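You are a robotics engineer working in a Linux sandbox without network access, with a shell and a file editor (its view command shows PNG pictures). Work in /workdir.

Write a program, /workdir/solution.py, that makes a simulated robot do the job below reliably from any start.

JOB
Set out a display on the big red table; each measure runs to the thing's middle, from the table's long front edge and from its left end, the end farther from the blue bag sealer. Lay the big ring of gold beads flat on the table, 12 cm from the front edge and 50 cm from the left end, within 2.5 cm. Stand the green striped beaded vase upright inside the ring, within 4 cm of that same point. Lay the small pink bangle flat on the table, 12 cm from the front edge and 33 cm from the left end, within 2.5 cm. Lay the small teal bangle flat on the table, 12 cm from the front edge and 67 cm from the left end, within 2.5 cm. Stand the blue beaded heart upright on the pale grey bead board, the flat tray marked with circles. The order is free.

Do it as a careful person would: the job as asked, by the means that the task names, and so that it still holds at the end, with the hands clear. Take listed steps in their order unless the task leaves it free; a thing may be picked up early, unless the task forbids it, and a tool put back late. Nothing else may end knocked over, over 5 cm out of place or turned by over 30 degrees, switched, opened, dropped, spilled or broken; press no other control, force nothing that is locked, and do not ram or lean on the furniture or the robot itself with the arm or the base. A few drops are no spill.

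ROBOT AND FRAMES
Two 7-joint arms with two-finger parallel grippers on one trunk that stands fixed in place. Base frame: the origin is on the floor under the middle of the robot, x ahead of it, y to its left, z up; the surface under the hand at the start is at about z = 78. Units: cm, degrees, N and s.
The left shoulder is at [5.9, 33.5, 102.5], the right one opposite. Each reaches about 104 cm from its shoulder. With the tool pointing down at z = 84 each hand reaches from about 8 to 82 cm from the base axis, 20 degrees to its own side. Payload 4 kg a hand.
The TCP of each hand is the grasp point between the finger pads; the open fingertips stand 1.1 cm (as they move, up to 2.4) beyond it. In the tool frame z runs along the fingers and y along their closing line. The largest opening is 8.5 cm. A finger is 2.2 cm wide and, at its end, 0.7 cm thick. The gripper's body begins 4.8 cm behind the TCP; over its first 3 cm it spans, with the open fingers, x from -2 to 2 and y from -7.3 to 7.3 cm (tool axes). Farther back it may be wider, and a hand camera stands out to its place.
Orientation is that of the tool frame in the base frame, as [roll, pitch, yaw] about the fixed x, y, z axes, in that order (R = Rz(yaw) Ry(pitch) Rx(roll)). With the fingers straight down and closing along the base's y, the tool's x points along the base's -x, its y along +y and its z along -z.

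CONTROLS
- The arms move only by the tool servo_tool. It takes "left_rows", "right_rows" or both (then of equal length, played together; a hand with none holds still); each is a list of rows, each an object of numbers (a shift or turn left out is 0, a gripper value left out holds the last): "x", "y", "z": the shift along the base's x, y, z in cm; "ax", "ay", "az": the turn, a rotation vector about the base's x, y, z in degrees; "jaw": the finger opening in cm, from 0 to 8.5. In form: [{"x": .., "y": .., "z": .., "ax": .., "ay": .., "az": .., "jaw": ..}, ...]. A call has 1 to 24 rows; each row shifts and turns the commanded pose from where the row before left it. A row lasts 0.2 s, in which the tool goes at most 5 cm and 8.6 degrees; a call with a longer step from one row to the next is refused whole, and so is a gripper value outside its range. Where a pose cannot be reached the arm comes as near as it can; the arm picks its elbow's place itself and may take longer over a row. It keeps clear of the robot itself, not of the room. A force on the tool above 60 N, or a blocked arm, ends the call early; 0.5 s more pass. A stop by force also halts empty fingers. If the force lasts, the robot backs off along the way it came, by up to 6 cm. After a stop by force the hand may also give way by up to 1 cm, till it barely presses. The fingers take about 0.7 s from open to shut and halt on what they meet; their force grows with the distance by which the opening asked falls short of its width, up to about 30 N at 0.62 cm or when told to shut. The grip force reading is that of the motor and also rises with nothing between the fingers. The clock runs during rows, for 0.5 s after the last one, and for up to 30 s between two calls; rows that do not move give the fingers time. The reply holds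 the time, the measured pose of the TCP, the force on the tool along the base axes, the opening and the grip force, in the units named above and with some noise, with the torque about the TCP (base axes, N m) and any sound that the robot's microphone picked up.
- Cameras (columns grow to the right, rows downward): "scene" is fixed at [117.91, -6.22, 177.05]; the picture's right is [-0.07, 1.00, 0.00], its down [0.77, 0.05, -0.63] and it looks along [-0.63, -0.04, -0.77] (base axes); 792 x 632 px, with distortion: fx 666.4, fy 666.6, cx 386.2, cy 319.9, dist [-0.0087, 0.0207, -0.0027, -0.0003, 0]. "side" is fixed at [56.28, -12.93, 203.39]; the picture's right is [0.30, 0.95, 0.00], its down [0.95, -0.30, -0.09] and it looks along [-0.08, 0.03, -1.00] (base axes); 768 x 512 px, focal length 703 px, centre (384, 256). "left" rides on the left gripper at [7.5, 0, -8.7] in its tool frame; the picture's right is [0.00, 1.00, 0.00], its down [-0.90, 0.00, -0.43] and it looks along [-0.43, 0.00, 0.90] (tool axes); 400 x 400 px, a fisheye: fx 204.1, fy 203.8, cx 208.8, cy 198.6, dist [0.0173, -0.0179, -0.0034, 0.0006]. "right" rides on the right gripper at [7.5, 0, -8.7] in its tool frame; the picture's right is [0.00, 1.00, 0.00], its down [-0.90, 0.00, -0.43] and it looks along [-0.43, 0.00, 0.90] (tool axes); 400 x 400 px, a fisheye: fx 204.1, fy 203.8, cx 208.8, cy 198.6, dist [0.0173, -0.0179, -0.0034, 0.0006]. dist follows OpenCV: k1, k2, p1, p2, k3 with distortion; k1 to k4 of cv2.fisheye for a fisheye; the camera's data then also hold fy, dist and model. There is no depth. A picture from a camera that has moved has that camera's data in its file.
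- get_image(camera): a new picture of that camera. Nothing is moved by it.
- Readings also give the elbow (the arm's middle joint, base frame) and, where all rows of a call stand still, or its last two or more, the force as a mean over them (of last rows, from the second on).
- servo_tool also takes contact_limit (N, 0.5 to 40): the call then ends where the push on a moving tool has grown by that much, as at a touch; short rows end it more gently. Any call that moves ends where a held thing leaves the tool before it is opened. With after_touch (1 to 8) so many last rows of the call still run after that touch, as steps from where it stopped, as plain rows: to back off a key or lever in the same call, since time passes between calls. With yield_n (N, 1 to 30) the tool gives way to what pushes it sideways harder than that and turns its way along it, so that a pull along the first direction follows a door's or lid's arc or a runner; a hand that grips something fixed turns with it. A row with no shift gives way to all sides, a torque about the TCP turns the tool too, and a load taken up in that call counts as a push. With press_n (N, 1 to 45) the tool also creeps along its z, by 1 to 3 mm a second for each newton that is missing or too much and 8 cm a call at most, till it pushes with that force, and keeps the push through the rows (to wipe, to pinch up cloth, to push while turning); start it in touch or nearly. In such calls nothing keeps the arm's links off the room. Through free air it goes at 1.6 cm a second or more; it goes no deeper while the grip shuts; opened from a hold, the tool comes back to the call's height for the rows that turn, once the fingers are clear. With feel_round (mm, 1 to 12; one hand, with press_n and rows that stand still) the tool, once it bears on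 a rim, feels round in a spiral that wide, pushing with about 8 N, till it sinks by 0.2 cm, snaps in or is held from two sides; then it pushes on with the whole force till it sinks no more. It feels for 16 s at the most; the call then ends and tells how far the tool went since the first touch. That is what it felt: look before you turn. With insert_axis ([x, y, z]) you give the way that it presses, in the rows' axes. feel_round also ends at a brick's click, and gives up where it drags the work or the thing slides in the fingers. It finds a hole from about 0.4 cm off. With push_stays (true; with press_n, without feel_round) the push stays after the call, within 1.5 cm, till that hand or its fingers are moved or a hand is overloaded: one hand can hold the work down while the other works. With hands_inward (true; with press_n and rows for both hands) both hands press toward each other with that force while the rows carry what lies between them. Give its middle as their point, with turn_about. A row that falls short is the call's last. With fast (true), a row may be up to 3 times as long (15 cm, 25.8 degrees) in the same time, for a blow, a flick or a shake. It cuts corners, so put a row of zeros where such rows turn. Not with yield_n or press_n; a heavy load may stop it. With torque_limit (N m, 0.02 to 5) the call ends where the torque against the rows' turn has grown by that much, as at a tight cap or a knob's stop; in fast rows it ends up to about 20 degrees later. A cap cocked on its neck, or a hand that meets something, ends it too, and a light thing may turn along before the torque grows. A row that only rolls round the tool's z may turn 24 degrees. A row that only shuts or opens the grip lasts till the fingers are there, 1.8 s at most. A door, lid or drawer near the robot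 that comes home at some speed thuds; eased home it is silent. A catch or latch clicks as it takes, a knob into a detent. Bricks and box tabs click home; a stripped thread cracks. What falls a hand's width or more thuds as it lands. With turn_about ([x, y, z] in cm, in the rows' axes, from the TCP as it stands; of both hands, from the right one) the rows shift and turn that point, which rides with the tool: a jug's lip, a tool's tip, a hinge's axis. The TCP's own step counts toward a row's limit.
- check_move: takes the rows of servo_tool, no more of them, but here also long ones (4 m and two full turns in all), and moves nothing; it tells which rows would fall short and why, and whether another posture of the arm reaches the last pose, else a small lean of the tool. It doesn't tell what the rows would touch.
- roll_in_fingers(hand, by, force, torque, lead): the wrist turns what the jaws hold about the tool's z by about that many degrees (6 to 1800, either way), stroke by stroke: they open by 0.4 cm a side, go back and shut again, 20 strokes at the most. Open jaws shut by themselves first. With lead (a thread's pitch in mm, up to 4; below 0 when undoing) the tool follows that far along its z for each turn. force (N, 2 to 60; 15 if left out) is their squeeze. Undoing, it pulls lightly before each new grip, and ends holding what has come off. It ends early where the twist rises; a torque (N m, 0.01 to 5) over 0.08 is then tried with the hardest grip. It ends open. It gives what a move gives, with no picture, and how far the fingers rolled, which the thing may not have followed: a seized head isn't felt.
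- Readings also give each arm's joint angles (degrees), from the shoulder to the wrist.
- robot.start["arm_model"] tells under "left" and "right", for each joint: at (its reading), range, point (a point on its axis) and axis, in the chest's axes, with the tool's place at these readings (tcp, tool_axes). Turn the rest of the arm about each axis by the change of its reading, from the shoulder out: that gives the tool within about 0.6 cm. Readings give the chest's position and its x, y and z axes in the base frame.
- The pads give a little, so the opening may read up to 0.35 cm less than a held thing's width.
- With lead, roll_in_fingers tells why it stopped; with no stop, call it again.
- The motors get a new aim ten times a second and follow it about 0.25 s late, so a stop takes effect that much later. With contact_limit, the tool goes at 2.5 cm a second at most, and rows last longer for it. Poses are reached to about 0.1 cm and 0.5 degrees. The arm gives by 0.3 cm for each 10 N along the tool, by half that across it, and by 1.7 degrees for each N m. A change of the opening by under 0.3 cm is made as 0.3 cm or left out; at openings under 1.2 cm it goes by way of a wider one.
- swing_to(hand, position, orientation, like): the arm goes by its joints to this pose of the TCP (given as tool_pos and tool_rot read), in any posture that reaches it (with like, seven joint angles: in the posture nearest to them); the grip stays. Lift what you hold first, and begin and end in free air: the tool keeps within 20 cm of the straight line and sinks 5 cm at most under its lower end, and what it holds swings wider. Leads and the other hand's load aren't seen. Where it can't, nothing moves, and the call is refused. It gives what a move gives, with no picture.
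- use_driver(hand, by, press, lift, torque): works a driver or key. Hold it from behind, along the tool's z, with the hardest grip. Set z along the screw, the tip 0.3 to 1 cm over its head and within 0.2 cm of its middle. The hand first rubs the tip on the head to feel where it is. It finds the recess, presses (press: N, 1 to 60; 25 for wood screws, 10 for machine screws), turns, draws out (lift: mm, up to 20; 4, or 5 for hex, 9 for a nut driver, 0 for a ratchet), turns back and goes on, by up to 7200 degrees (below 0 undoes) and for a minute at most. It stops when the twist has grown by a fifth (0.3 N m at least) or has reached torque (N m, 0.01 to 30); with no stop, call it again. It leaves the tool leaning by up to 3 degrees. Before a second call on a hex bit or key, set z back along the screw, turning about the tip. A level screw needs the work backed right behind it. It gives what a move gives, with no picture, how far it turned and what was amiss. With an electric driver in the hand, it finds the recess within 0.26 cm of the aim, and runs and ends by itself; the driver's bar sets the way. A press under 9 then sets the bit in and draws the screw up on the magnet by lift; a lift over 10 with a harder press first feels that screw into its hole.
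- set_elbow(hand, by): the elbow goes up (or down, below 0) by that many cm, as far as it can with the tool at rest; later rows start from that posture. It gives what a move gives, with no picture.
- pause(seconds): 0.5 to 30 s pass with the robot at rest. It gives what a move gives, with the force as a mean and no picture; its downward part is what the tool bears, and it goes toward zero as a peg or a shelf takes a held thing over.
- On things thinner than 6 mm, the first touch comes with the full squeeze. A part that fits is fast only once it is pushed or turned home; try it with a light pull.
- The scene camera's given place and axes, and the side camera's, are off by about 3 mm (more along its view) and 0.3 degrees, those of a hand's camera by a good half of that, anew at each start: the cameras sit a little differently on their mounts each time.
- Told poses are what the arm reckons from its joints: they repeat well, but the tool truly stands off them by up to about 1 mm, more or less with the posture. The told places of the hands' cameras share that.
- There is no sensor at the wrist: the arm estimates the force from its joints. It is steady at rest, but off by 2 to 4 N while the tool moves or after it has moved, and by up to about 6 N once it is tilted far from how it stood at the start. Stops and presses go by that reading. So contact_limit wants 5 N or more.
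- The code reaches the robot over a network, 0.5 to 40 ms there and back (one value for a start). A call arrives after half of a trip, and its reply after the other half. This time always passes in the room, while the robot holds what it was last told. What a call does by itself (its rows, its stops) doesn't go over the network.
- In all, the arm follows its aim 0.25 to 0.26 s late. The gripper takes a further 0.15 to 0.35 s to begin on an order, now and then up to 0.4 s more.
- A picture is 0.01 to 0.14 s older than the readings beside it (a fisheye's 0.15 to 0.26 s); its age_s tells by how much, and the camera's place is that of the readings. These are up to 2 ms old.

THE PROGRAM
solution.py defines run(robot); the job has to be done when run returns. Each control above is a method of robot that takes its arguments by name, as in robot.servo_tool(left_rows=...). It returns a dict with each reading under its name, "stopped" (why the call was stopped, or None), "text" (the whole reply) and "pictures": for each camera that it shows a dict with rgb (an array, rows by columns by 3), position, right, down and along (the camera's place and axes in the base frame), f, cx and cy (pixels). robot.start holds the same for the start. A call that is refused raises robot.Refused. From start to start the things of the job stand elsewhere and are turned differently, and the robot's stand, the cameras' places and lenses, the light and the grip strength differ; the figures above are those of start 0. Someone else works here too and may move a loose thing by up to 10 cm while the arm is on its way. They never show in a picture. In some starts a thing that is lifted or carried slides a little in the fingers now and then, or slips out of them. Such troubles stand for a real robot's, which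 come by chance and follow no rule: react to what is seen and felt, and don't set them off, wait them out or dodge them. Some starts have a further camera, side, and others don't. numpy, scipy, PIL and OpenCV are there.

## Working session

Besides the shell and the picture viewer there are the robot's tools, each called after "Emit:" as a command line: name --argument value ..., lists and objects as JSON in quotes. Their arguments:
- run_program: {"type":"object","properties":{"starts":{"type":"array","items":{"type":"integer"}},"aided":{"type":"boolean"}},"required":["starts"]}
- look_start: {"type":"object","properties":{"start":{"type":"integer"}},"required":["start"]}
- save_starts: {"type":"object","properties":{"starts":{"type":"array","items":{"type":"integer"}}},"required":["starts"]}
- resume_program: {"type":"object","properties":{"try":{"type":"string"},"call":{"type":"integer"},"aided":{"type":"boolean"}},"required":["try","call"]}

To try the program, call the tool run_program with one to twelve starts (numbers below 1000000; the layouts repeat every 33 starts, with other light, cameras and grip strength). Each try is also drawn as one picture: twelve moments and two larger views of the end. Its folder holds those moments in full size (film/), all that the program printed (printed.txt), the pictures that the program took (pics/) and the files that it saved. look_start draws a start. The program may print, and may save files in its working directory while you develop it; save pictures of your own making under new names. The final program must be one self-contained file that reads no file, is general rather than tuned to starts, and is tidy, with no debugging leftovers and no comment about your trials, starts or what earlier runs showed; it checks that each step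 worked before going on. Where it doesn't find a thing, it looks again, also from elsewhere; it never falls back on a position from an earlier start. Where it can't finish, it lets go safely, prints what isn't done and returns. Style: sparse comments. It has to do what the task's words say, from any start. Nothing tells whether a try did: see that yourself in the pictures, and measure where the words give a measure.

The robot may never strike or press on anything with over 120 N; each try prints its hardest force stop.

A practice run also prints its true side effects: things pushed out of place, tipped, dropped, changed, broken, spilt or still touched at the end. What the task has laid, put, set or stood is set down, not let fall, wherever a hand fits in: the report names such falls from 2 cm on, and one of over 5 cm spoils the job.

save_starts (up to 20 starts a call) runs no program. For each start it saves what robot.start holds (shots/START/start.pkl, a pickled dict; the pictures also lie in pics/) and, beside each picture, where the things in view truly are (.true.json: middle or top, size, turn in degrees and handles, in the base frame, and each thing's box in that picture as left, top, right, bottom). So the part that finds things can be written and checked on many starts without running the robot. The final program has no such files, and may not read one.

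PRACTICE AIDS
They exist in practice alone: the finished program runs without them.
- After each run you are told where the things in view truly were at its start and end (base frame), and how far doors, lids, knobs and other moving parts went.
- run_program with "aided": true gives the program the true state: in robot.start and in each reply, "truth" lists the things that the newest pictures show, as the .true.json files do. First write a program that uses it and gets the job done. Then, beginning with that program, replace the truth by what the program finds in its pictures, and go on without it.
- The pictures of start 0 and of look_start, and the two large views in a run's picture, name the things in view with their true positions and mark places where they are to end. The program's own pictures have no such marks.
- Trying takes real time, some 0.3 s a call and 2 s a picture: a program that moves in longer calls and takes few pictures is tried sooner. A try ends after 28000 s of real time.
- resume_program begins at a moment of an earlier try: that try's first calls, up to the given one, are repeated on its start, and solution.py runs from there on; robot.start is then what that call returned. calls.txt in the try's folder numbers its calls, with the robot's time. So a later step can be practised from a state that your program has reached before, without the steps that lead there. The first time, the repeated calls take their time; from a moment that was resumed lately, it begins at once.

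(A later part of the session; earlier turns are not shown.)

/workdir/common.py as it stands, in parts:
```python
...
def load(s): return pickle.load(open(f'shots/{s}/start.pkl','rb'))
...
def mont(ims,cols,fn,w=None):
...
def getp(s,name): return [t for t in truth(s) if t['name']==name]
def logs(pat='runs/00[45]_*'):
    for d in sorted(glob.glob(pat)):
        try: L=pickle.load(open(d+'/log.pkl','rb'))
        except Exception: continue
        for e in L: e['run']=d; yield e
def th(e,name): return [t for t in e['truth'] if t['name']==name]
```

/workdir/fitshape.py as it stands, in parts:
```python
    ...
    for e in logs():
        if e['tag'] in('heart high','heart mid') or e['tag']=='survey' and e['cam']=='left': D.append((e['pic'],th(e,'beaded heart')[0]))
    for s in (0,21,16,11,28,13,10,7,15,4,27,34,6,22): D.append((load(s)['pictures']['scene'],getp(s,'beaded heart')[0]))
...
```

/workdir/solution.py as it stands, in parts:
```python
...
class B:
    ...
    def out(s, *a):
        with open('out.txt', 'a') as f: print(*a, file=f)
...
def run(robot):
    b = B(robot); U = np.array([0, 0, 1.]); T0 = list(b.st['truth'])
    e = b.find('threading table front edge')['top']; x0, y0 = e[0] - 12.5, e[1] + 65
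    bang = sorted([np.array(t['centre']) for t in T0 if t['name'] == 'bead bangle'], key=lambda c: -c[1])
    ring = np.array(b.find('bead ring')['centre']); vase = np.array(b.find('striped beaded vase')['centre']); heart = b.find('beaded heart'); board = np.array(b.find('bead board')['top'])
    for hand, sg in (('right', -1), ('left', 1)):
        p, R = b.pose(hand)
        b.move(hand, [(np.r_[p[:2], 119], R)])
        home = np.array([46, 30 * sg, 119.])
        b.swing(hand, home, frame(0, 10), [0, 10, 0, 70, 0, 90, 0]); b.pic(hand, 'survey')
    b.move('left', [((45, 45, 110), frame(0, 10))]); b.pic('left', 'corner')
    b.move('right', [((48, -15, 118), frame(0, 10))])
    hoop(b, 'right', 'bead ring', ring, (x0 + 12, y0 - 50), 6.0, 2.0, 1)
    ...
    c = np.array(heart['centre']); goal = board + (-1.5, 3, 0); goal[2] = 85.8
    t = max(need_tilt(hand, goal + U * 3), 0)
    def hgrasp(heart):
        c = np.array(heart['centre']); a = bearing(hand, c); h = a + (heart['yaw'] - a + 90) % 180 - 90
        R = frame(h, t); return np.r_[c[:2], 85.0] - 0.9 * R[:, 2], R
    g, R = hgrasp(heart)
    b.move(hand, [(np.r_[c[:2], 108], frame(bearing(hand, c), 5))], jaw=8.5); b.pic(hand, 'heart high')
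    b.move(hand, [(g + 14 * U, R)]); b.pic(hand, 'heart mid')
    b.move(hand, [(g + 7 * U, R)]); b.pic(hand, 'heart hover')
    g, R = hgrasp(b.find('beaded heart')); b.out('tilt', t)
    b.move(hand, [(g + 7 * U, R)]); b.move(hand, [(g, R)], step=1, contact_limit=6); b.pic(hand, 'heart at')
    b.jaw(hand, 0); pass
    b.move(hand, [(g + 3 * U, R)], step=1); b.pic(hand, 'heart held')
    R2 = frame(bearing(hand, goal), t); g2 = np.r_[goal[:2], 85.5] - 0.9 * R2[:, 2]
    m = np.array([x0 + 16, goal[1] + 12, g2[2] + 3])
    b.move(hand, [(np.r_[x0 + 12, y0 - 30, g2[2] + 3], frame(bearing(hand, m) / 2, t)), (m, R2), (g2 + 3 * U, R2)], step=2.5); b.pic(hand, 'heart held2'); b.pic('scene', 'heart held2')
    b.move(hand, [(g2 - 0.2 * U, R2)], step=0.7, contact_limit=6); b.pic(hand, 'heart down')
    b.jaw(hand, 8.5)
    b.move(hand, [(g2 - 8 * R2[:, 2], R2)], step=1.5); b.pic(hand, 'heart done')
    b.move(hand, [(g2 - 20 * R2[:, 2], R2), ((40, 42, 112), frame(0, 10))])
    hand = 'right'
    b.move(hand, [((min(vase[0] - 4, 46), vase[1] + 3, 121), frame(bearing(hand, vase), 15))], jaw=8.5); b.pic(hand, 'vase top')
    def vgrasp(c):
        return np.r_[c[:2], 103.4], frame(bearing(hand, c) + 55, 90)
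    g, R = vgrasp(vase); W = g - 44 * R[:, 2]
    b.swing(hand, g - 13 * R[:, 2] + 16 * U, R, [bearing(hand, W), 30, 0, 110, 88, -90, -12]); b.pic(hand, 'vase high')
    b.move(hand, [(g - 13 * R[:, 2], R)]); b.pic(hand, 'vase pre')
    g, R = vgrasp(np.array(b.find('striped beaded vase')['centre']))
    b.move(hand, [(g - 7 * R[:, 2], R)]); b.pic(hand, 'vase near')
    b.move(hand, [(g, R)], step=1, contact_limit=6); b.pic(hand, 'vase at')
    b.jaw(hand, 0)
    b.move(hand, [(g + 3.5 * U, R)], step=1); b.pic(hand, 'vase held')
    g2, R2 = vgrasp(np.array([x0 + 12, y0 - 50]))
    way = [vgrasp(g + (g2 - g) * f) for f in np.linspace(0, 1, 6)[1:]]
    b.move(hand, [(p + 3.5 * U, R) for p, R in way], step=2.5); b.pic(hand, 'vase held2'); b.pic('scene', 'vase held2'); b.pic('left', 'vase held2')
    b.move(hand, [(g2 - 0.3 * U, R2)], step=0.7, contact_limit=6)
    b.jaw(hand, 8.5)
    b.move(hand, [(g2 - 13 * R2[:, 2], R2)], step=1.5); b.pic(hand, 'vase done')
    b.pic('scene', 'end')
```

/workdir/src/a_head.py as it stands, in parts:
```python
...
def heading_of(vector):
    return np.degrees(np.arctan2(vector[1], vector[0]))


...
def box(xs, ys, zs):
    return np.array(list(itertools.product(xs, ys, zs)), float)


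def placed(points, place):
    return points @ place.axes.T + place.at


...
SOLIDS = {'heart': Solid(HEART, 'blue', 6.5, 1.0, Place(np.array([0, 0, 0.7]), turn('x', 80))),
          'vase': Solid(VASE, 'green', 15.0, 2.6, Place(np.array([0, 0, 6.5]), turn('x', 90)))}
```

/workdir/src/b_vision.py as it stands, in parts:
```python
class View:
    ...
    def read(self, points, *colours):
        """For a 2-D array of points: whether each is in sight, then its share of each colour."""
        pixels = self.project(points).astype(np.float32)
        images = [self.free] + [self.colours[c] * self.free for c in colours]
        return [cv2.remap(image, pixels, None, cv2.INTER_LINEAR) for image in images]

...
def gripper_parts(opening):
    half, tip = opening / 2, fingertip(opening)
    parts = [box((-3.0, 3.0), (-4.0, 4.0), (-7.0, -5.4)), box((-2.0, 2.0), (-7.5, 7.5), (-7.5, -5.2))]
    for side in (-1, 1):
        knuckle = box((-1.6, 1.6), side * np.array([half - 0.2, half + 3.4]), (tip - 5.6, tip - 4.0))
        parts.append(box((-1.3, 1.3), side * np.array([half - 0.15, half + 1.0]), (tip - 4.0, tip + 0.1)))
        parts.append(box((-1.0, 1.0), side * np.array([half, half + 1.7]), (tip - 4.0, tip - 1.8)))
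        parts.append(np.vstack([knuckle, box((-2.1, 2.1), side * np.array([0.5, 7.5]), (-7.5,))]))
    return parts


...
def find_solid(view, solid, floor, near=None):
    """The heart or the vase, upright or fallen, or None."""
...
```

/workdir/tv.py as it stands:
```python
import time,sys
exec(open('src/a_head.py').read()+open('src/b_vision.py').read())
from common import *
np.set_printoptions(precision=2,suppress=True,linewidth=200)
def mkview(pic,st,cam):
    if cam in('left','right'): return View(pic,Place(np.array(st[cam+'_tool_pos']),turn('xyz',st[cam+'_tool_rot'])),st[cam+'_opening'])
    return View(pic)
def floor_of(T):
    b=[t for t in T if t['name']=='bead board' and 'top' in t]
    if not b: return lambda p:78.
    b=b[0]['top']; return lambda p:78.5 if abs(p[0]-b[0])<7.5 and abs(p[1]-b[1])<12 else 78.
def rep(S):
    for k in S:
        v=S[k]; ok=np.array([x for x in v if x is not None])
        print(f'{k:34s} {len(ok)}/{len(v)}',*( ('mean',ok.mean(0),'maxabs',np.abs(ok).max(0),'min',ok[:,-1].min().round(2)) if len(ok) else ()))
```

View /workdir/v/a.png

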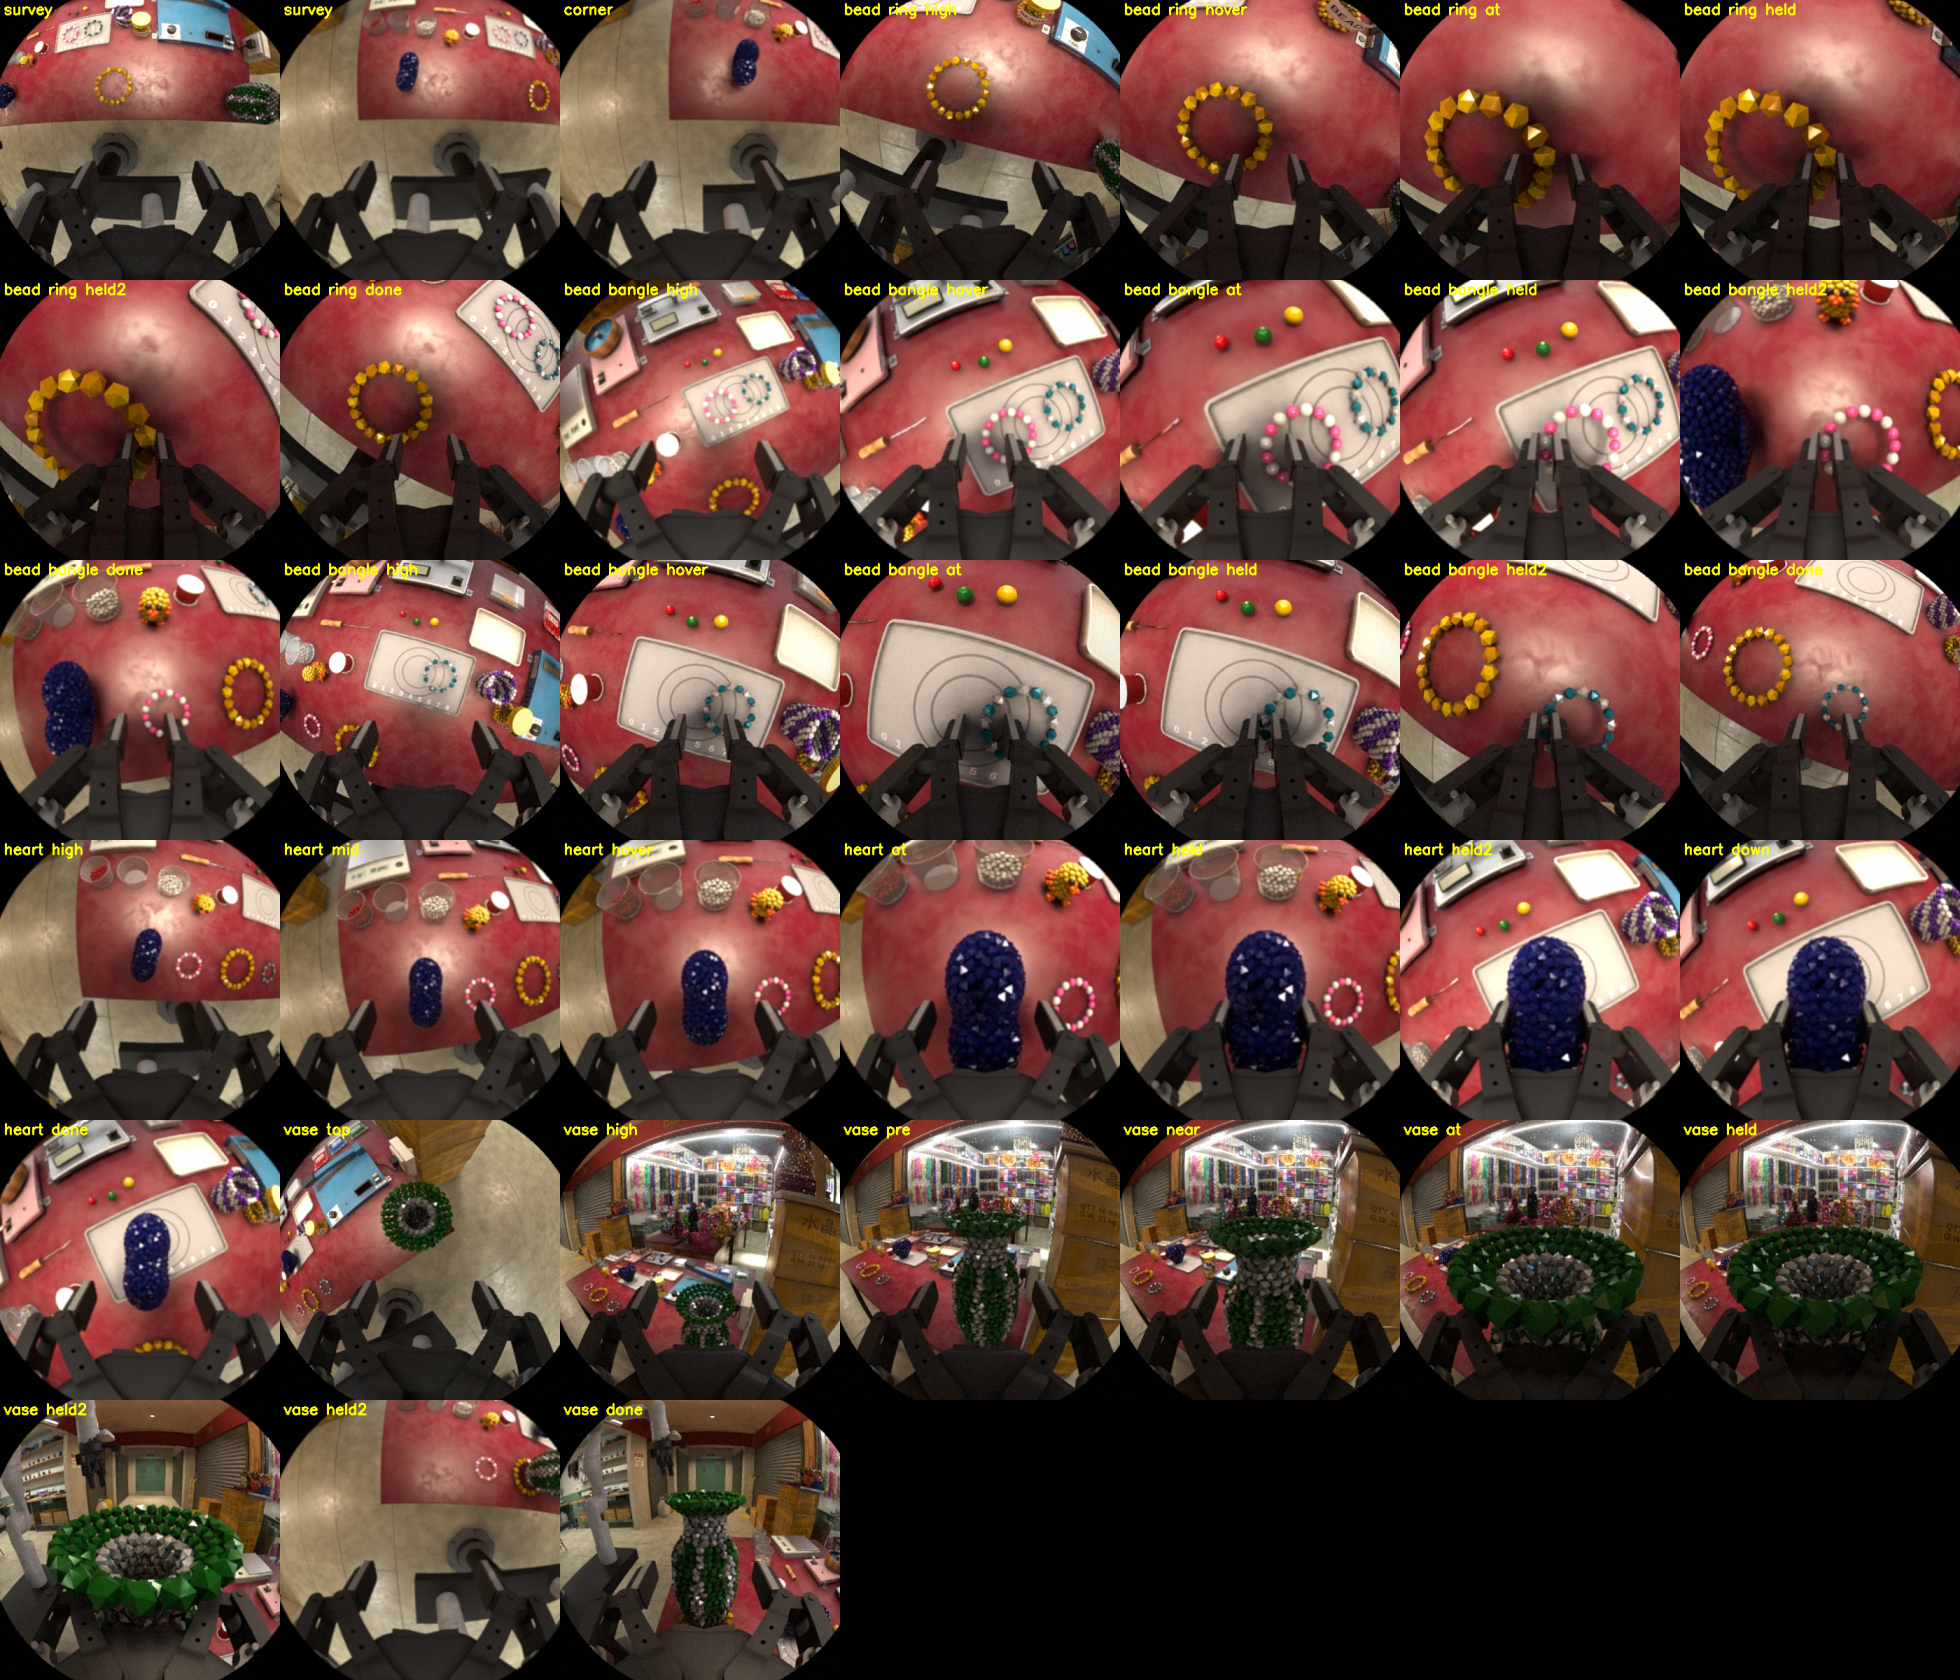

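```bash
cd /workdir && cat > t2.py <<'E'
from tv import *
from collections import defaultdict
S=defaultdict(list); T=[]
for e in logs():
    tag,cam=e['tag'],e['cam']
    jobs=[]
    if (tag,cam) in (('survey','left'),('corner','left'),('heart high','left'),('heart mid','left'),('heart hover','left'),('heart at','left'),('heart done','left'),('end','scene')): jobs.append(('heart','beaded heart'))
    if (tag,cam) in (('survey','right'),('vase top','right'),('vase high','right'),('vase pre','right'),('vase near','right'),('vase at','right'),('vase done','right'),('end','scene')): jobs.append(('vase','striped beaded vase'))
    for k,n in jobs:
        t=th(e,n)
        if not t: continue
        t=t[0]; v=mkview(e['pic'],e['st'],cam); t0=time.time()
        p,ov=find_solid(v,SOLIDS[k],floor_of(e['truth'])); T.append(time.time()-t0)
        if p is None: S[k,tag,cam].append(None); continue
        mid=placed(np.array([0,0,5.45 if k=='heart' else 15.35]),p)
        err=np.r_[mid-t['centre'],(heading_of(p.axes[:,0])-t['yaw']+90)%180-90 if k=='heart' else 0,ov]
        S[k,tag,cam].append(err)
        if np.abs(err[:3]).max()>1.2: print(e['run'],k,tag,err,t['centre'],t['tilt'])
rep({' '.join(k):v for k,v in S.items()}); print(np.mean(T),max(T))
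E
python t2.py
```

```text
runs/004_start3 vase vase high [25.76 11.76 -8.9   0.    0.45] [56.3, -59.7, 93.4] 0
runs/004_start3 vase vase at [ 5.63  3.25 -0.05  0.    0.44] [56.3, -59.7, 93.4] 0
runs/005_start0 vase vase high [18.41 21.31 -8.4   0.    0.47] [52.4, -35.6, 93.4] 0
runs/005_start0 vase vase at [40.6  52.07 -8.9   0.    0.47] [52.4, -35.6, 93.4] 0
runs/005_start1 vase vase high [26.17  8.64 -8.9   0.    0.46] [53.6, -64.4, 93.4] 0
runs/005_start1 vase vase at [ 5.97  2.23 -0.05  0.    0.42] [53.6, -64.4, 93.4] 0
runs/005_start10 vase vase high [21.83 19.25 -8.9   0.    0.44] [43.6, -40.9, 93.4] 0
runs/005_start10 vase vase at [40.23 15.16 -0.05  0.    0.43] [43.6, -40.9, 93.4] 0
runs/005_start10 vase vase done [-0.44  1.66 -0.05  0.    0.8 ] [47.0, 11.2, 93.4] 0
runs/005_start16 vase vase high [24.4  14.33 -8.9   0.    0.44] [51.4, -51.8, 93.4] 0
runs/005_start16 vase vase at [ 5.72  3.36 -0.05  0.    0.46] [51.4, -51.8, 93.4] 0
runs/005_start16 vase vase done [-0.28  1.47 -0.05  0.    0.67] [52.0, 6.0, 93.4] 0
runs/005_start2 vase vase high [25.47 12.22 -8.9   0.    0.43] [53.2, -63.0, 93.4] 0
runs/005_start2 vase vase at [ 6.43  2.33 -0.05  0.    0.44] [53.2, -63.0, 93.4] 0
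runs/005_start22 vase survey [ -1.57 -10.51  -8.9    0.     0.73] [50.1, -70.8, 93.4] 0
runs/005_start22 vase vase high [26.65  8.5  -8.9   0.    0.45] [50.1, -70.8, 93.4] 0
runs/005_start22 vase vase at [ 6.34  1.76 -0.05  0.    0.43] [50.1, -70.8, 93.4] 0
runs/005_start22 vase end [-15.52  57.17  -8.9    0.     0.46] [47.2, 0.8, 93.4] 0
runs/005_start23 vase vase high [23.93 14.66 -8.9   0.    0.47] [56.4, -59.6, 93.4] 0
runs/005_start23 vase vase at [ 5.57  2.68 -0.05  0.    0.42] [56.4, -59.6, 93.4] 0
runs/005_start5 vase vase high [19.66 20.71 -8.9   0.    0.46] [45.5, -37.6, 93.4] 0
runs/005_start5 vase vase at [45.28 49.43 -8.4   0.    0.51] [45.5, -37.6, 93.4] 0
runs/005_start6 vase vase high [20.59 19.98 -8.9   0.    0.45] [54.7, -39.5, 93.4] 0
runs/005_start6 vase vase at [ 4.83  4.73 -0.05  0.    0.47] [54.7, -39.5, 93.4] 0
runs/005_start6 vase vase done [ 0.02  1.59 -0.05  0.    0.69] [52.0, 0.8, 93.4] 0
runs/005_start6 heart end [-1.09  1.94 -1.15 -0.29  0.92] [78.5, -6.1, 81.3] 80
runs/005_start6 vase end [-1.25  1.46 -0.05  0.    0.84] [52.0, 0.8, 93.4] 0
runs/005_start9 vase vase high [25.93 11.56 -8.9   0.    0.43] [46.5, -54.5, 93.4] 0
runs/005_start9 vase vase at [ 6.02  3.36 -0.05  0.    0.44] [46.5, -54.5, 93.4] 0
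vase survey right                  11/11 mean [-0.01 -1.24 -0.85  0.    0.78] maxabs [ 1.57 10.51  8.9   0.    0.96] min 0.55
heart survey left                  11/11 mean [0.18 0.02 0.05 0.25 0.9 ] maxabs [0.48 0.55 0.05 0.95 0.92] min 0.87
heart corner left                  11/11 mean [ 0.19  0.03  0.05 -0.2   0.94] maxabs [0.43 0.36 0.05 1.03 0.94] min 0.93
heart heart high left              11/11 mean [ 0.32 -0.    0.05 -0.13  0.94] maxabs [0.68 0.28 0.05 1.4  0.95] min 0.92
heart heart mid left               11/11 mean [0.2  0.06 0.05 0.22 0.95] maxabs [0.5  0.22 0.05 0.59 0.96] min 0.94
heart heart hover left             11/11 mean [0.21 0.01 0.05 0.1  0.95] maxabs [0.37 0.12 0.05 0.78 0.97] min 0.94
heart heart at left                11/11 mean [ 0.2  -0.01  0.05 -0.47  0.94] maxabs [0.48 0.27 0.05 7.27 0.96] min 0.9
heart heart done left              11/11 mean [ 0.2  -0.07 -0.06  0.58  0.93] maxabs [0.46 0.3  1.15 5.9  0.95] min 0.86
vase vase top right                11/11 mean [ 0.13 -0.06 -0.05  0.    0.97] maxabs [0.42 0.31 0.05 0.   0.97] min 0.96
vase vase high right               11/11 mean [23.53 14.81 -8.85  0.    0.45] maxabs [26.65 21.31  8.9   0.    0.47] min 0.43
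vase vase pre right                11/11 mean [ 0.61  0.44 -0.05  0.    0.77] maxabs [1.12 1.07 0.05 0.   0.81] min 0.66
vase vase near right               11/11 mean [ 0.43  0.28 -0.05  0.    0.7 ] maxabs [0.98 0.66 0.05 0.   0.74] min 0.68
vase vase at right                 11/11 mean [15.69 12.76 -1.61  0.    0.45] maxabs [45.28 52.07  8.9   0.    0.51] min 0.42
vase vase done right               11/11 mean [-0.15  0.89 -0.05  0.    0.75] maxabs [0.44 1.66 0.05 0.   0.8 ] min 0.67
heart end scene                    11/11 mean [-0.01  0.07 -0.06  0.19  0.93] maxabs [1.11 1.94 1.15 1.94 0.95] min 0.9
vase end scene                     11/11 mean [-1.62  5.32 -0.85  0.    0.8 ] maxabs [15.52 57.17  8.9   0.    0.95] min 0.46
0.2346203394911506 1.2655868530273438
```

```bash
cd /workdir && cat > t3.py <<'E'
from common import *
np.set_printoptions(precision=1,suppress=True,linewidth=200)
s=load(0); print(s['arm_model']['right']['range'], s['arm_model']['right']['point']); print([k for k in s])
for l in open('runs/005_start22/out.txt'):
    if l.startswith(('swing','move')): print(l.split('F=')[0][:90], l.split('q=')[1][:60])
    elif 'pic' in l: print(l.strip())
R=[]
for s in range(33):
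    g=lambda n:[np.array(t.get('centre',t.get('top'))) for t in getp(s,n)]
    try:
        e=g('threading table front edge')[0]; c=np.array([e[0]-12.5,e[1]+65,78])
        r,v,h,b=g('bead ring')[0],g('striped beaded vase')[0],g('beaded heart')[0],g('bead board')[0]
        print(s,c[:2],'ring',r[:2],'vase',v[:2],'heart',h[:2],getp(s,'beaded heart')[0]['yaw'],'board',b[:2],'r-v %.1f'%np.linalg.norm((r-v)[:2]),'h-pinkgoal %.1f'%np.linalg.norm((h-c-(12,-33,0))[:2]),'v-tealgoal %.1f'%np.linalg.norm((v-c-(12,-67,0))[:2]))
    except Exception as ex: print(s,ex)
E
python t3.py
```

```text
[[-175.0, 175.0], [-126.0, 126.0], [-175.0, 175.0], [2.0, 145.0], [-175.0, 175.0], [-117.0, 117.0], [-175.0, 175.0]] [[6.0, -33.0, -12.84], [5.71, -33.45, 0.0], [10.58, -37.34, 20.11], [15.43, -40.19, 40.39], [32.05, -27.6, 40.66], [40.67, -21.44, 40.71], [40.66, -21.43, 23.96]]
['stopped', 'text', 'clock', 'left_tool_pos', 'left_tool_rot', 'left_contact_force', 'left_ft_torque', 'left_opening', 'left_gripper_force', 'left_joint angles', 'left_elbow', 'right_tool_pos', 'right_tool_rot', 'right_contact_force', 'right_ft_torque', 'right_opening', 'right_gripper_force', 'right_joint angles', 'right_elbow', 'chest position', 'chest axes', 'pictures', 'arm_model']
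move       t=1.3 [37.89, -26.19, 118.97] [-180.0, 0.1, 179.9]  [122.6, -25.4, 73.5, 79.6, 25.5, 106.4, 136.8] stop=None []

swing      t=9.1 [46.03, -29.99, 118.98] [-179.9, -10.1, 0.1]  [0.1, 5.2, -5.2, 75.6, 1.2, 89.2, -5.0] stop=None []

pic survey
move       t=10.1 [43.78, 13.88, 118.99] [-179.9, 0.2, -179.9]  [5.7, 19.0, -34.1, 60.2, 10.8, 103.5, 144.1] stop=None []

swing      t=18.3 [46.0, 29.99, 119.04] [-179.9, -9.8, -0.3]  [1.7, 5.4, -3.6, 75.2, 1.3, 89.7, -4.8] stop=None []

pic survey
move       t=19.9 [44.94, 45.07, 109.89] [179.7, -10.2, 0.1]  [-14.1, 5.9, 7.0, 91.4, -4.8, 73.3, 21.9] stop=None []

pic corner
move       t=21.2 [47.96, -14.92, 118.03] [179.8, -9.8, -0.1]  [17.3, 14.3, -12.8, 66.5, 8.1, 91.0, -28.8] stop=None []

move       t=23.1 [45.74, -35.05, 100.47] [-179.6, -0.2, 6.4]  [-7.3, 14.7, -4.8, 97.3, 0.8, 67.9, 8.7] stop=None []

pic bead ring high
move       t=25.0 [50.67, -34.33, 87.53] [179.6, 0.1, 6.8]  [-4.4, 30.0, -4.0, 100.8, 3.2, 49.4, 5.6] stop=None []

pic bead ring hover
move       t=26.0 [50.69, -34.4, 83.47] [-179.9, 0.1, 6.8]  [-4.7, 34.0, -4.0, 103.2, 3.2, 43.1, 5.9] stop=None []

move       t=27.7 [50.72, -34.38, 80.56] [-179.9, 0.0, 6.3]  [-4.4, 37.0, -3.5, 104.7, 3.3, 38.5, 5.3] stop=None []

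pic bead ring at
move       t=30.0 [50.68, -34.36, 83.51] [179.9, -0.1, 6.8]  [-4.5, 33.7, -3.8, 103.5, 3.3, 42.7, 5.7] stop=None []

pic bead ring held
move       t=33.2 [50.84, -3.5, 83.49] [179.8, 0.1, 39.6]  [26.9, 43.5, -11.1, 83.9, 9.7, 53.6, -1.2] stop=None []

pic bead ring held2
move       t=35.0 [50.77, -3.66, 80.54] [-179.8, -0.1, 40.0]  [26.6, 45.9, -11.0, 85.7, 10.1, 49.3, -0.8] stop=None []

move       t=37.8 [50.88, -3.56, 90.47] [-179.8, -0.1, 40.0]  [25.9, 38.4, -12.3, 79.3, 8.3, 63.0, 0.6] stop=None []

pic bead ring done
move       t=39.0 [50.81, -3.6, 100.57] [179.8, 0.0, 39.9]  [26.4, 33.6, -12.7, 68.4, 7.3, 78.7, 1.5] stop=None []

move       t=40.7 [40.06, -18.01, 105.01] [179.9, 0.2, 10.2]  [18.2, 9.7, -6.6, 95.1, 1.2, 75.4, -14.8] stop=None []

move       t=44.6 [67.8, 0.56, 101.32] [179.8, -10.1, -30.5]  [25.5, 52.2, -6.9, 31.7, 5.0, 86.2, 1.4] stop=None []

pic bead bangle high
move       t=47.2 [72.04, -2.03, 88.19] [-179.9, -9.8, -31.1]  [26.4, 65.2, -6.0, 27.8, 5.3, 77.3, 1.9] stop=None []

pic bead bangle hover
move       t=47.9 [72.11, -1.97, 84.46] [179.8, -10.5, -30.5]  [25.9, 65.5, -6.1, 34.2, 5.2, 70.1, 1.3] stop=None []

move       t=49.8 [71.95, -2.02, 81.12] [-179.6, -9.7, -31.1]  [26.3, 67.6, -5.7, 35.4, 5.6, 67.5, 1.3] stop=None []

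pic bead bangle at
move       t=52.3 [71.96, -1.9, 83.78] [-179.9, -9.8, -30.6]  [26.1, 66.0, -5.8, 34.1, 5.3, 70.2, 1.2] stop=None []

pic bead bangle held
move       t=55.8 [48.01, 21.17, 83.71] [179.9, -9.8, -20.9]  [9.3, 28.5, -7.5, 115.5, 5.8, 26.5, 0.4] stop=None []

pic bead bangle held2
move       t=57.6 [48.1, 21.24, 80.7] [-179.7, -10.1, -20.5]  [10.8, 32.2, -5.7, 117.2, 6.7, 20.8, -1.0] stop=None []

move       t=60.9 [48.11, 21.25, 90.79] [179.9, -10.0, -20.9]  [7.6, 20.9, -9.2, 110.4, 3.7, 39.1, 2.3] stop=None []

pic bead bangle done
move       t=62.0 [48.01, 21.18, 100.64] [-180.0, -10.2, -20.3]  [6.8, 13.2, -9.9, 100.2, 1.8, 56.6, 3.1] stop=None []

move       t=63.6 [41.95, 30.1, 108.0] [179.8, -9.9, -0.2]  [0.9, 0.0, -4.0, 101.1, 0.7, 69.0, -4.9] stop=None []

move       t=65.5 [65.24, -13.07, 101.0] [-179.9, -0.2, 16.0]  [16.9, 47.6, -4.6, 40.7, 3.4, 91.7, -4.0] stop=None []

pic bead bangle high
move       t=67.0 [69.93, -11.67, 88.02] [-180.0, 0.2, 16.0]  [17.2, 60.0, -4.0, 38.5, 3.5, 81.8, -3.7] stop=None []

pic bead bangle hover
move       t=68.0 [70.58, -10.83, 84.01] [-179.9, 0.0, 16.5]  [17.7, 63.3, -3.9, 38.8, 3.5, 78.0, -3.6] stop=None []

move       t=69.7 [70.64, -10.72, 81.06] [-179.9, 0.0, 16.5]  [17.7, 64.9, -3.9, 40.7, 3.5, 74.5, -3.8] stop=None []

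pic bead bangle at
move       t=72.4 [70.67, -10.73, 84.09] [-179.9, 0.0, 16.5]  [17.7, 63.4, -3.9, 38.3, 3.4, 78.3, -3.7] stop=None []

pic bead bangle held
move       t=75.3 [45.67, -12.8, 83.53] [179.7, 0.1, 22.8]  [22.8, 33.8, -6.2, 103.6, 5.5, 43.0, -9.1] stop=None []

pic bead bangle held2
move       t=77.1 [45.69, -12.88, 80.6] [-179.9, -0.3, 23.3]  [22.5, 36.8, -6.1, 105.4, 5.9, 37.9, -8.7] stop=None []

move       t=80.3 [45.68, -12.87, 90.57] [-179.9, 0.0, 22.8]  [21.5, 27.3, -7.4, 98.8, 4.0, 54.1, -7.7] stop=None []

pic bead bangle done
move       t=81.7 [45.68, -12.86, 100.49] [-179.9, -0.1, 23.3]  [21.0, 21.0, -8.1, 88.5, 3.0, 70.6, -6.2] stop=None []

move       t=83.2 [39.99, -18.04, 118.05] [180.0, -10.2, 9.9]  [20.0, 1.1, -6.1, 81.7, 3.0, 87.4, -16.1] stop=None []

move       t=84.7 [56.53, 41.42, 108.08] [-180.0, -5.0, 9.1]  [-7.8, 24.0, 3.2, 69.7, -1.5, 81.4, 1.7] stop=None []

pic heart high
move       t=86.5 [56.32, 41.39, 99.86] [-179.9, -12.0, -34.4]  [-20.7, 24.2, -8.3, 86.1, -6.1, 61.8, 50.2] stop=None []

pic heart mid
move       t=87.5 [56.39, 41.5, 92.81] [179.9, -12.5, -33.8]  [-21.3, 28.6, -8.6, 93.5, -6.8, 50.1, 51.8] stop=None []

pic heart hover
move       t=88.3 [56.37, 41.53, 92.93] [179.8, -11.7, -33.9]  [-20.7, 28.7, -8.3, 92.8, -6.2, 51.1, 51.1] stop=None []

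move       t=91.6 [56.33, 41.48, 85.85] [-179.9, -12.0, -33.9]  [-20.9, 34.3, -8.6, 98.6, -6.2, 39.4, 52.5] stop=None []

pic heart at
move       t=95.0 [56.38, 41.58, 88.92] [-179.9, -12.0, -34.4]  [-21.1, 31.7, -8.8, 96.3, -6.1, 44.4, 52.4] stop=None []

pic heart held
move       t=100.4 [64.73, -4.28, 89.27] [179.9, -12.0, -32.5]  [31.0, 51.8, -3.0, 54.9, 2.6, 61.4, -1.2] stop=None []

move       t=101.3 [68.65, -6.92, 89.37] [-180.0, -12.1, -32.5]  [31.7, 60.5, -2.6, 36.2, 2.4, 71.3, -0.8] stop=None []

pic heart held2
pic heart held2
move       t=103.3 [68.79, -6.98, 86.43] [179.8, -12.2, -33.0]  [31.4, 61.7, -2.8, 39.1, 2.4, 67.1, -0.2] stop=None []

pic heart down
move       t=106.6 [67.34, -5.97, 94.24] [-179.9, -12.0, -32.5]  [31.6, 56.0, -2.7, 36.9, 2.5, 75.2, -0.7] stop=None []

pic heart done
move       t=111.4 [40.1, 41.91, 111.95] [179.8, -10.0, -0.1]  [-3.4, -2.2, 13.7, 96.0, -2.7, 76.6, 17.6] stop=None []

move       t=114.5 [45.95, -67.86, 120.93] [180.0, -15.0, -40.3]  [-25.5, 21.3, 28.8, 53.5, -12.9, 92.5, 8.7] stop=None []

pic vase top
swing      t=128.2 [37.58, -74.11, 119.42] [101.9, -89.7, 92.7]  [-98.4, 34.8, -16.1, 91.2, 103.0, -92.7, -55.3] stop=None []
pic vase high
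move       t=129.8 [37.47, -74.13, 103.42] [-52.9, -89.9, -112.0]  [-96.4, 50.8, -13.0, 96.9, 106.4, -89.1, -34.6] stop=None []
pic vase pre
move       t=130.7 [43.31, -72.56, 103.44] [126.7, -90.0, 68.3]  [-90.8, 50.2, -15.0, 99.2, 101.1, -83.5, -32.9] stop=None []
pic vase near
move       t=134.1 [50.16, -70.81, 103.38] [-64.7, -90.0, -100.4]  [-84.6, 50.7, -18.5, 99.5, 95.3, -76.6, -31.7] stop=None []

pic vase at
move       t=137.3 [50.08, -70.88, 106.88] [114.3, -90.0, 80.7]  [-84.9, 46.6, -18.8, 99.0, 95.2, -77.0, -36.1] stop=None []

pic vase held
move       t=142.7 [47.72, -13.29, 106.89] [-140.0, -89.9, 40.4]  [-42.5, 44.6, -37.6, 118.1, 105.0, -68.6, -27.8] stop=None [
move       t=144.5 [47.13, 1.04, 106.85] [-61.4, -89.7, -24.2]  [-23.0, 50.5, -42.2, 107.4, 104.7, -62.2, -33.9] stop=None [
pic vase held2
pic vase held2
pic vase held2
move       t=147.1 [47.06, 0.94, 103.4] [166.2, -89.8, 109.1]  [-21.9, 54.6, -40.4, 107.0, 106.4, -62.0, -30.4] stop=stoppe
move       t=150.8 [48.09, -11.97, 103.42] [162.3, -90.0, 112.6]  [-34.3, 53.4, -34.4, 103.5, 118.7, -76.0, -36.1] stop=None [
pic vase done
pic end
0 [35. 56.] ring [ 44.6 -12.8] vase [ 52.4 -35.6] heart [37.9 33.9] -90.0 board [69.8 -5. ] r-v 24.1 h-pinkgoal 14.2 v-tealgoal 25.2
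1 [45. 56.] ring [ 57.3 -18.7] vase [ 53.6 -64.4] heart [60.6 35.5] 169.0 board [81.4 -5. ] r-v 45.8 h-pinkgoal 13.0 v-tealgoal 53.5
2 [35. 56.] ring [ 43.  -13.7] vase [ 53.2 -63. ] heart [48.4 41.4] 62.0 board [71.6 -5. ] r-v 50.3 h-pinkgoal 18.5 v-tealgoal 52.4
3 [40. 51.] ring [ 57.2 -19. ] vase [ 56.3 -59.7] heart [58.8 37.2] 23.0 board [ 82.8 -10. ] r-v 40.7 h-pinkgoal 20.4 v-tealgoal 43.9
4 [40. 51.] ring [ 56.1 -16. ] vase [ 45.9 -51.9] heart [46.9 36.1] -123.0 board [ 76.6 -10. ] r-v 37.3 h-pinkgoal 18.8 v-tealgoal 36.4
5 [35. 56.] ring [44.2 -9.6] vase [ 45.5 -37.6] heart [43. 40.] -162.0 board [75. -3.] r-v 28.0 h-pinkgoal 17.5 v-tealgoal 26.6
6 [40. 51.] ring [ 45.8 -20.5] vase [ 54.7 -39.5] heart [64.3 28.3] 175.0 board [ 82.9 -10. ] r-v 21.0 h-pinkgoal 16.0 v-tealgoal 23.7
7 [35. 56.] ring [ 47.1 -12.1] vase [ 55.1 -40.2] heart [56.  42.1] -151.0 board [75.  -1.3] r-v 29.2 h-pinkgoal 21.1 v-tealgoal 30.3
8 [40. 51.] ring [ 49.2 -11.6] vase [ 51.5 -61.6] heart [52.9 38.6] -44.0 board [ 73.9 -10. ] r-v 50.1 h-pinkgoal 20.6 v-tealgoal 45.6
9 [35. 61.] ring [49.1 -9.8] vase [ 46.5 -54.5] heart [40.2 42.9] 101.0 board [78.5  0. ] r-v 44.8 h-pinkgoal 16.4 v-tealgoal 48.5
10 [35. 61.] ring [ 52.5 -13.2] vase [ 43.6 -40.9] heart [44.5 39.9] 180.0 board [79.5  0. ] r-v 29.1 h-pinkgoal 12.2 v-tealgoal 35.1
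11 [35. 51.] ring [ 42.3 -25. ] vase [ 50.3 -53.1] heart [57.6 37.1] -89.0 board [ 70.4 -10. ] r-v 29.2 h-pinkgoal 21.8 v-tealgoal 37.2
12 [35. 56.] ring [58.3 -8.1] vase [ 46.5 -48. ] heart [47.2 40.4] 148.0 board [79.4 -5. ] r-v 41.6 h-pinkgoal 17.4 v-tealgoal 37.0
13 [40. 51.] ring [ 54.  -22.5] vase [ 49.9 -49.4] heart [58.9 38.5] -141.0 board [80.  -7.2] r-v 27.2 h-pinkgoal 21.6 v-tealgoal 33.5
14 [40. 61.] ring [ 58.  -15.9] vase [ 52.4 -57.7] heart [47.  43.8] 179.0 board [75.2  0. ] r-v 42.2 h-pinkgoal 16.6 v-tealgoal 51.7
15 [35. 56.] ring [54.  -7.7] vase [ 42.8 -58.8] heart [58.7 46.3] 136.0 board [72.3 -5. ] r-v 52.3 h-pinkgoal 26.1 v-tealgoal 48.0
16 [40. 56.] ring [ 52.8 -13.2] vase [ 51.4 -51.8] heart [56.3 43.8] -176.0 board [76.5 -5. ] r-v 38.6 h-pinkgoal 21.2 v-tealgoal 40.8
17 [40. 51.] ring [ 48.6 -14.1] vase [ 52.4 -68. ] heart [47.3 32.9] -126.0 board [ 77.2 -10. ] r-v 54.0 h-pinkgoal 15.6 v-tealgoal 52.0
18 [35. 56.] ring [ 43.6 -22.4] vase [ 51.3 -49.9] heart [59.1 42. ] -27.0 board [77.4 -5. ] r-v 28.6 h-pinkgoal 22.5 v-tealgoal 39.1
19 [35. 56.] ring [ 42.8 -20.2] vase [ 58.3 -40.4] heart [54.2 35.2] -146.0 board [75. -1.] r-v 25.5 h-pinkgoal 14.2 v-tealgoal 31.5
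20 [40. 56.] ring [ 62.  -14.8] vase [ 55.4 -56.5] heart [58.  35.3] -77.0 board [80.  -2.9] r-v 42.2 h-pinkgoal 13.7 v-tealgoal 45.6
21 [35. 56.] ring [ 46.1 -10.9] vase [ 53.8 -57.2] heart [45.2 44.9] -86.0 board [69.9 -5. ] r-v 46.9 h-pinkgoal 22.0 v-tealgoal 46.7
22 [35. 51.] ring [ 50.  -28.4] vase [ 50.1 -70.8] heart [56.5 41.4] 146.0 board [ 70.4 -10. ] r-v 42.4 h-pinkgoal 25.3 v-tealgoal 54.9
23 [35. 51.] ring [ 57.  -30.8] vase [ 56.4 -59.6] heart [58.7 39.5] -32.0 board [ 78.2 -10. ] r-v 28.8 h-pinkgoal 24.5 v-tealgoal 44.6
24 [45. 56.] ring [ 55.1 -20.1] vase [ 62.1 -53.3] heart [50.9 37.2] 125.0 board [80.8 -5. ] r-v 33.9 h-pinkgoal 15.5 v-tealgoal 42.6
25 [35. 56.] ring [ 55.6 -17.8] vase [ 46.2 -42.5] heart [46.1 37.3] -51.0 board [79.3 -5. ] r-v 26.4 h-pinkgoal 14.3 v-tealgoal 31.5
26 [35. 56.] ring [ 53.5 -20.1] vase [ 49.6 -39.7] heart [42.5 39.9] -125.0 board [79.6 -5. ] r-v 20.0 h-pinkgoal 17.5 v-tealgoal 28.8
27 [40. 51.] ring [ 47.3 -17.5] vase [ 62.4 -49.6] heart [49.3 29.5] -168.0 board [ 77.6 -10. ] r-v 35.5 h-pinkgoal 11.8 v-tealgoal 35.2
28 [40. 51.] ring [ 47.7 -24. ] vase [ 60.1 -58.8] heart [44. 39.] -85.0 board [ 76.1 -10. ] r-v 36.9 h-pinkgoal 22.5 v-tealgoal 43.6
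29 [35. 56.] ring [ 43.2 -20.2] vase [ 54.6 -58. ] heart [47.8 36.4] -49.0 board [75.  -1.5] r-v 39.5 h-pinkgoal 13.4 v-tealgoal 47.6
30 [40. 56.] ring [ 46.9 -22.3] vase [ 46.  -49.8] heart [53.4 35.8] -21.0 board [76.9 -5. ] r-v 27.5 h-pinkgoal 12.9 v-tealgoal 39.3
31 [35. 56.] ring [48.2 -7.8] vase [ 53.8 -61.2] heart [54.1 46.5] 174.0 board [78.2 -5. ] r-v 53.7 h-pinkgoal 24.5 v-tealgoal 50.7
32 [40. 56.] ring [ 55.2 -13.9] vase [ 45.7 -41.6] heart [51.8 42.5] 155.0 board [75.9 -5. ] r-v 29.3 h-pinkgoal 19.5 v-tealgoal 31.2
```

```bash
cd /workdir && python - <<'E'
import re
s=open('src/b_vision.py').read()
s=s.replace("parts = [box((-3.0, 3.0), (-4.0, 4.0), (-7.0, -5.4)), box((-2.0, 2.0), (-7.5, 7.5), (-7.5, -5.2))]","parts = [box((-3.0, 3.0), (-4.0, 4.0), (-9.0, -6.5)), box((-2.0, 2.0), (-7.5, 7.5), (-9.0, -6.0))]")
open('src/b_vision.py','w').write(s)
E
cat > t4.py <<'E'
from tv import *
ims=[]
for e in logs('runs/005_start1'):
    if e['tag'] in ('survey','bead ring at','bead bangle held','heart held','vase held','vase pre'):
        v=mkview(e['pic'],e['st'],e['cam']); im=e['pic']['rgb'].copy()
        im=(255*(im/255.)**0.6).astype(np.uint8)
        m=(v.free>0.5).astype(np.uint8); ed=m-cv2.erode(m,np.ones((3,3)))
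        im[ed>0]=(0,255,255); ims.append(im)
mont(ims,4,'v/a.png')
E
python t4.py
```

```text
(no output)
```

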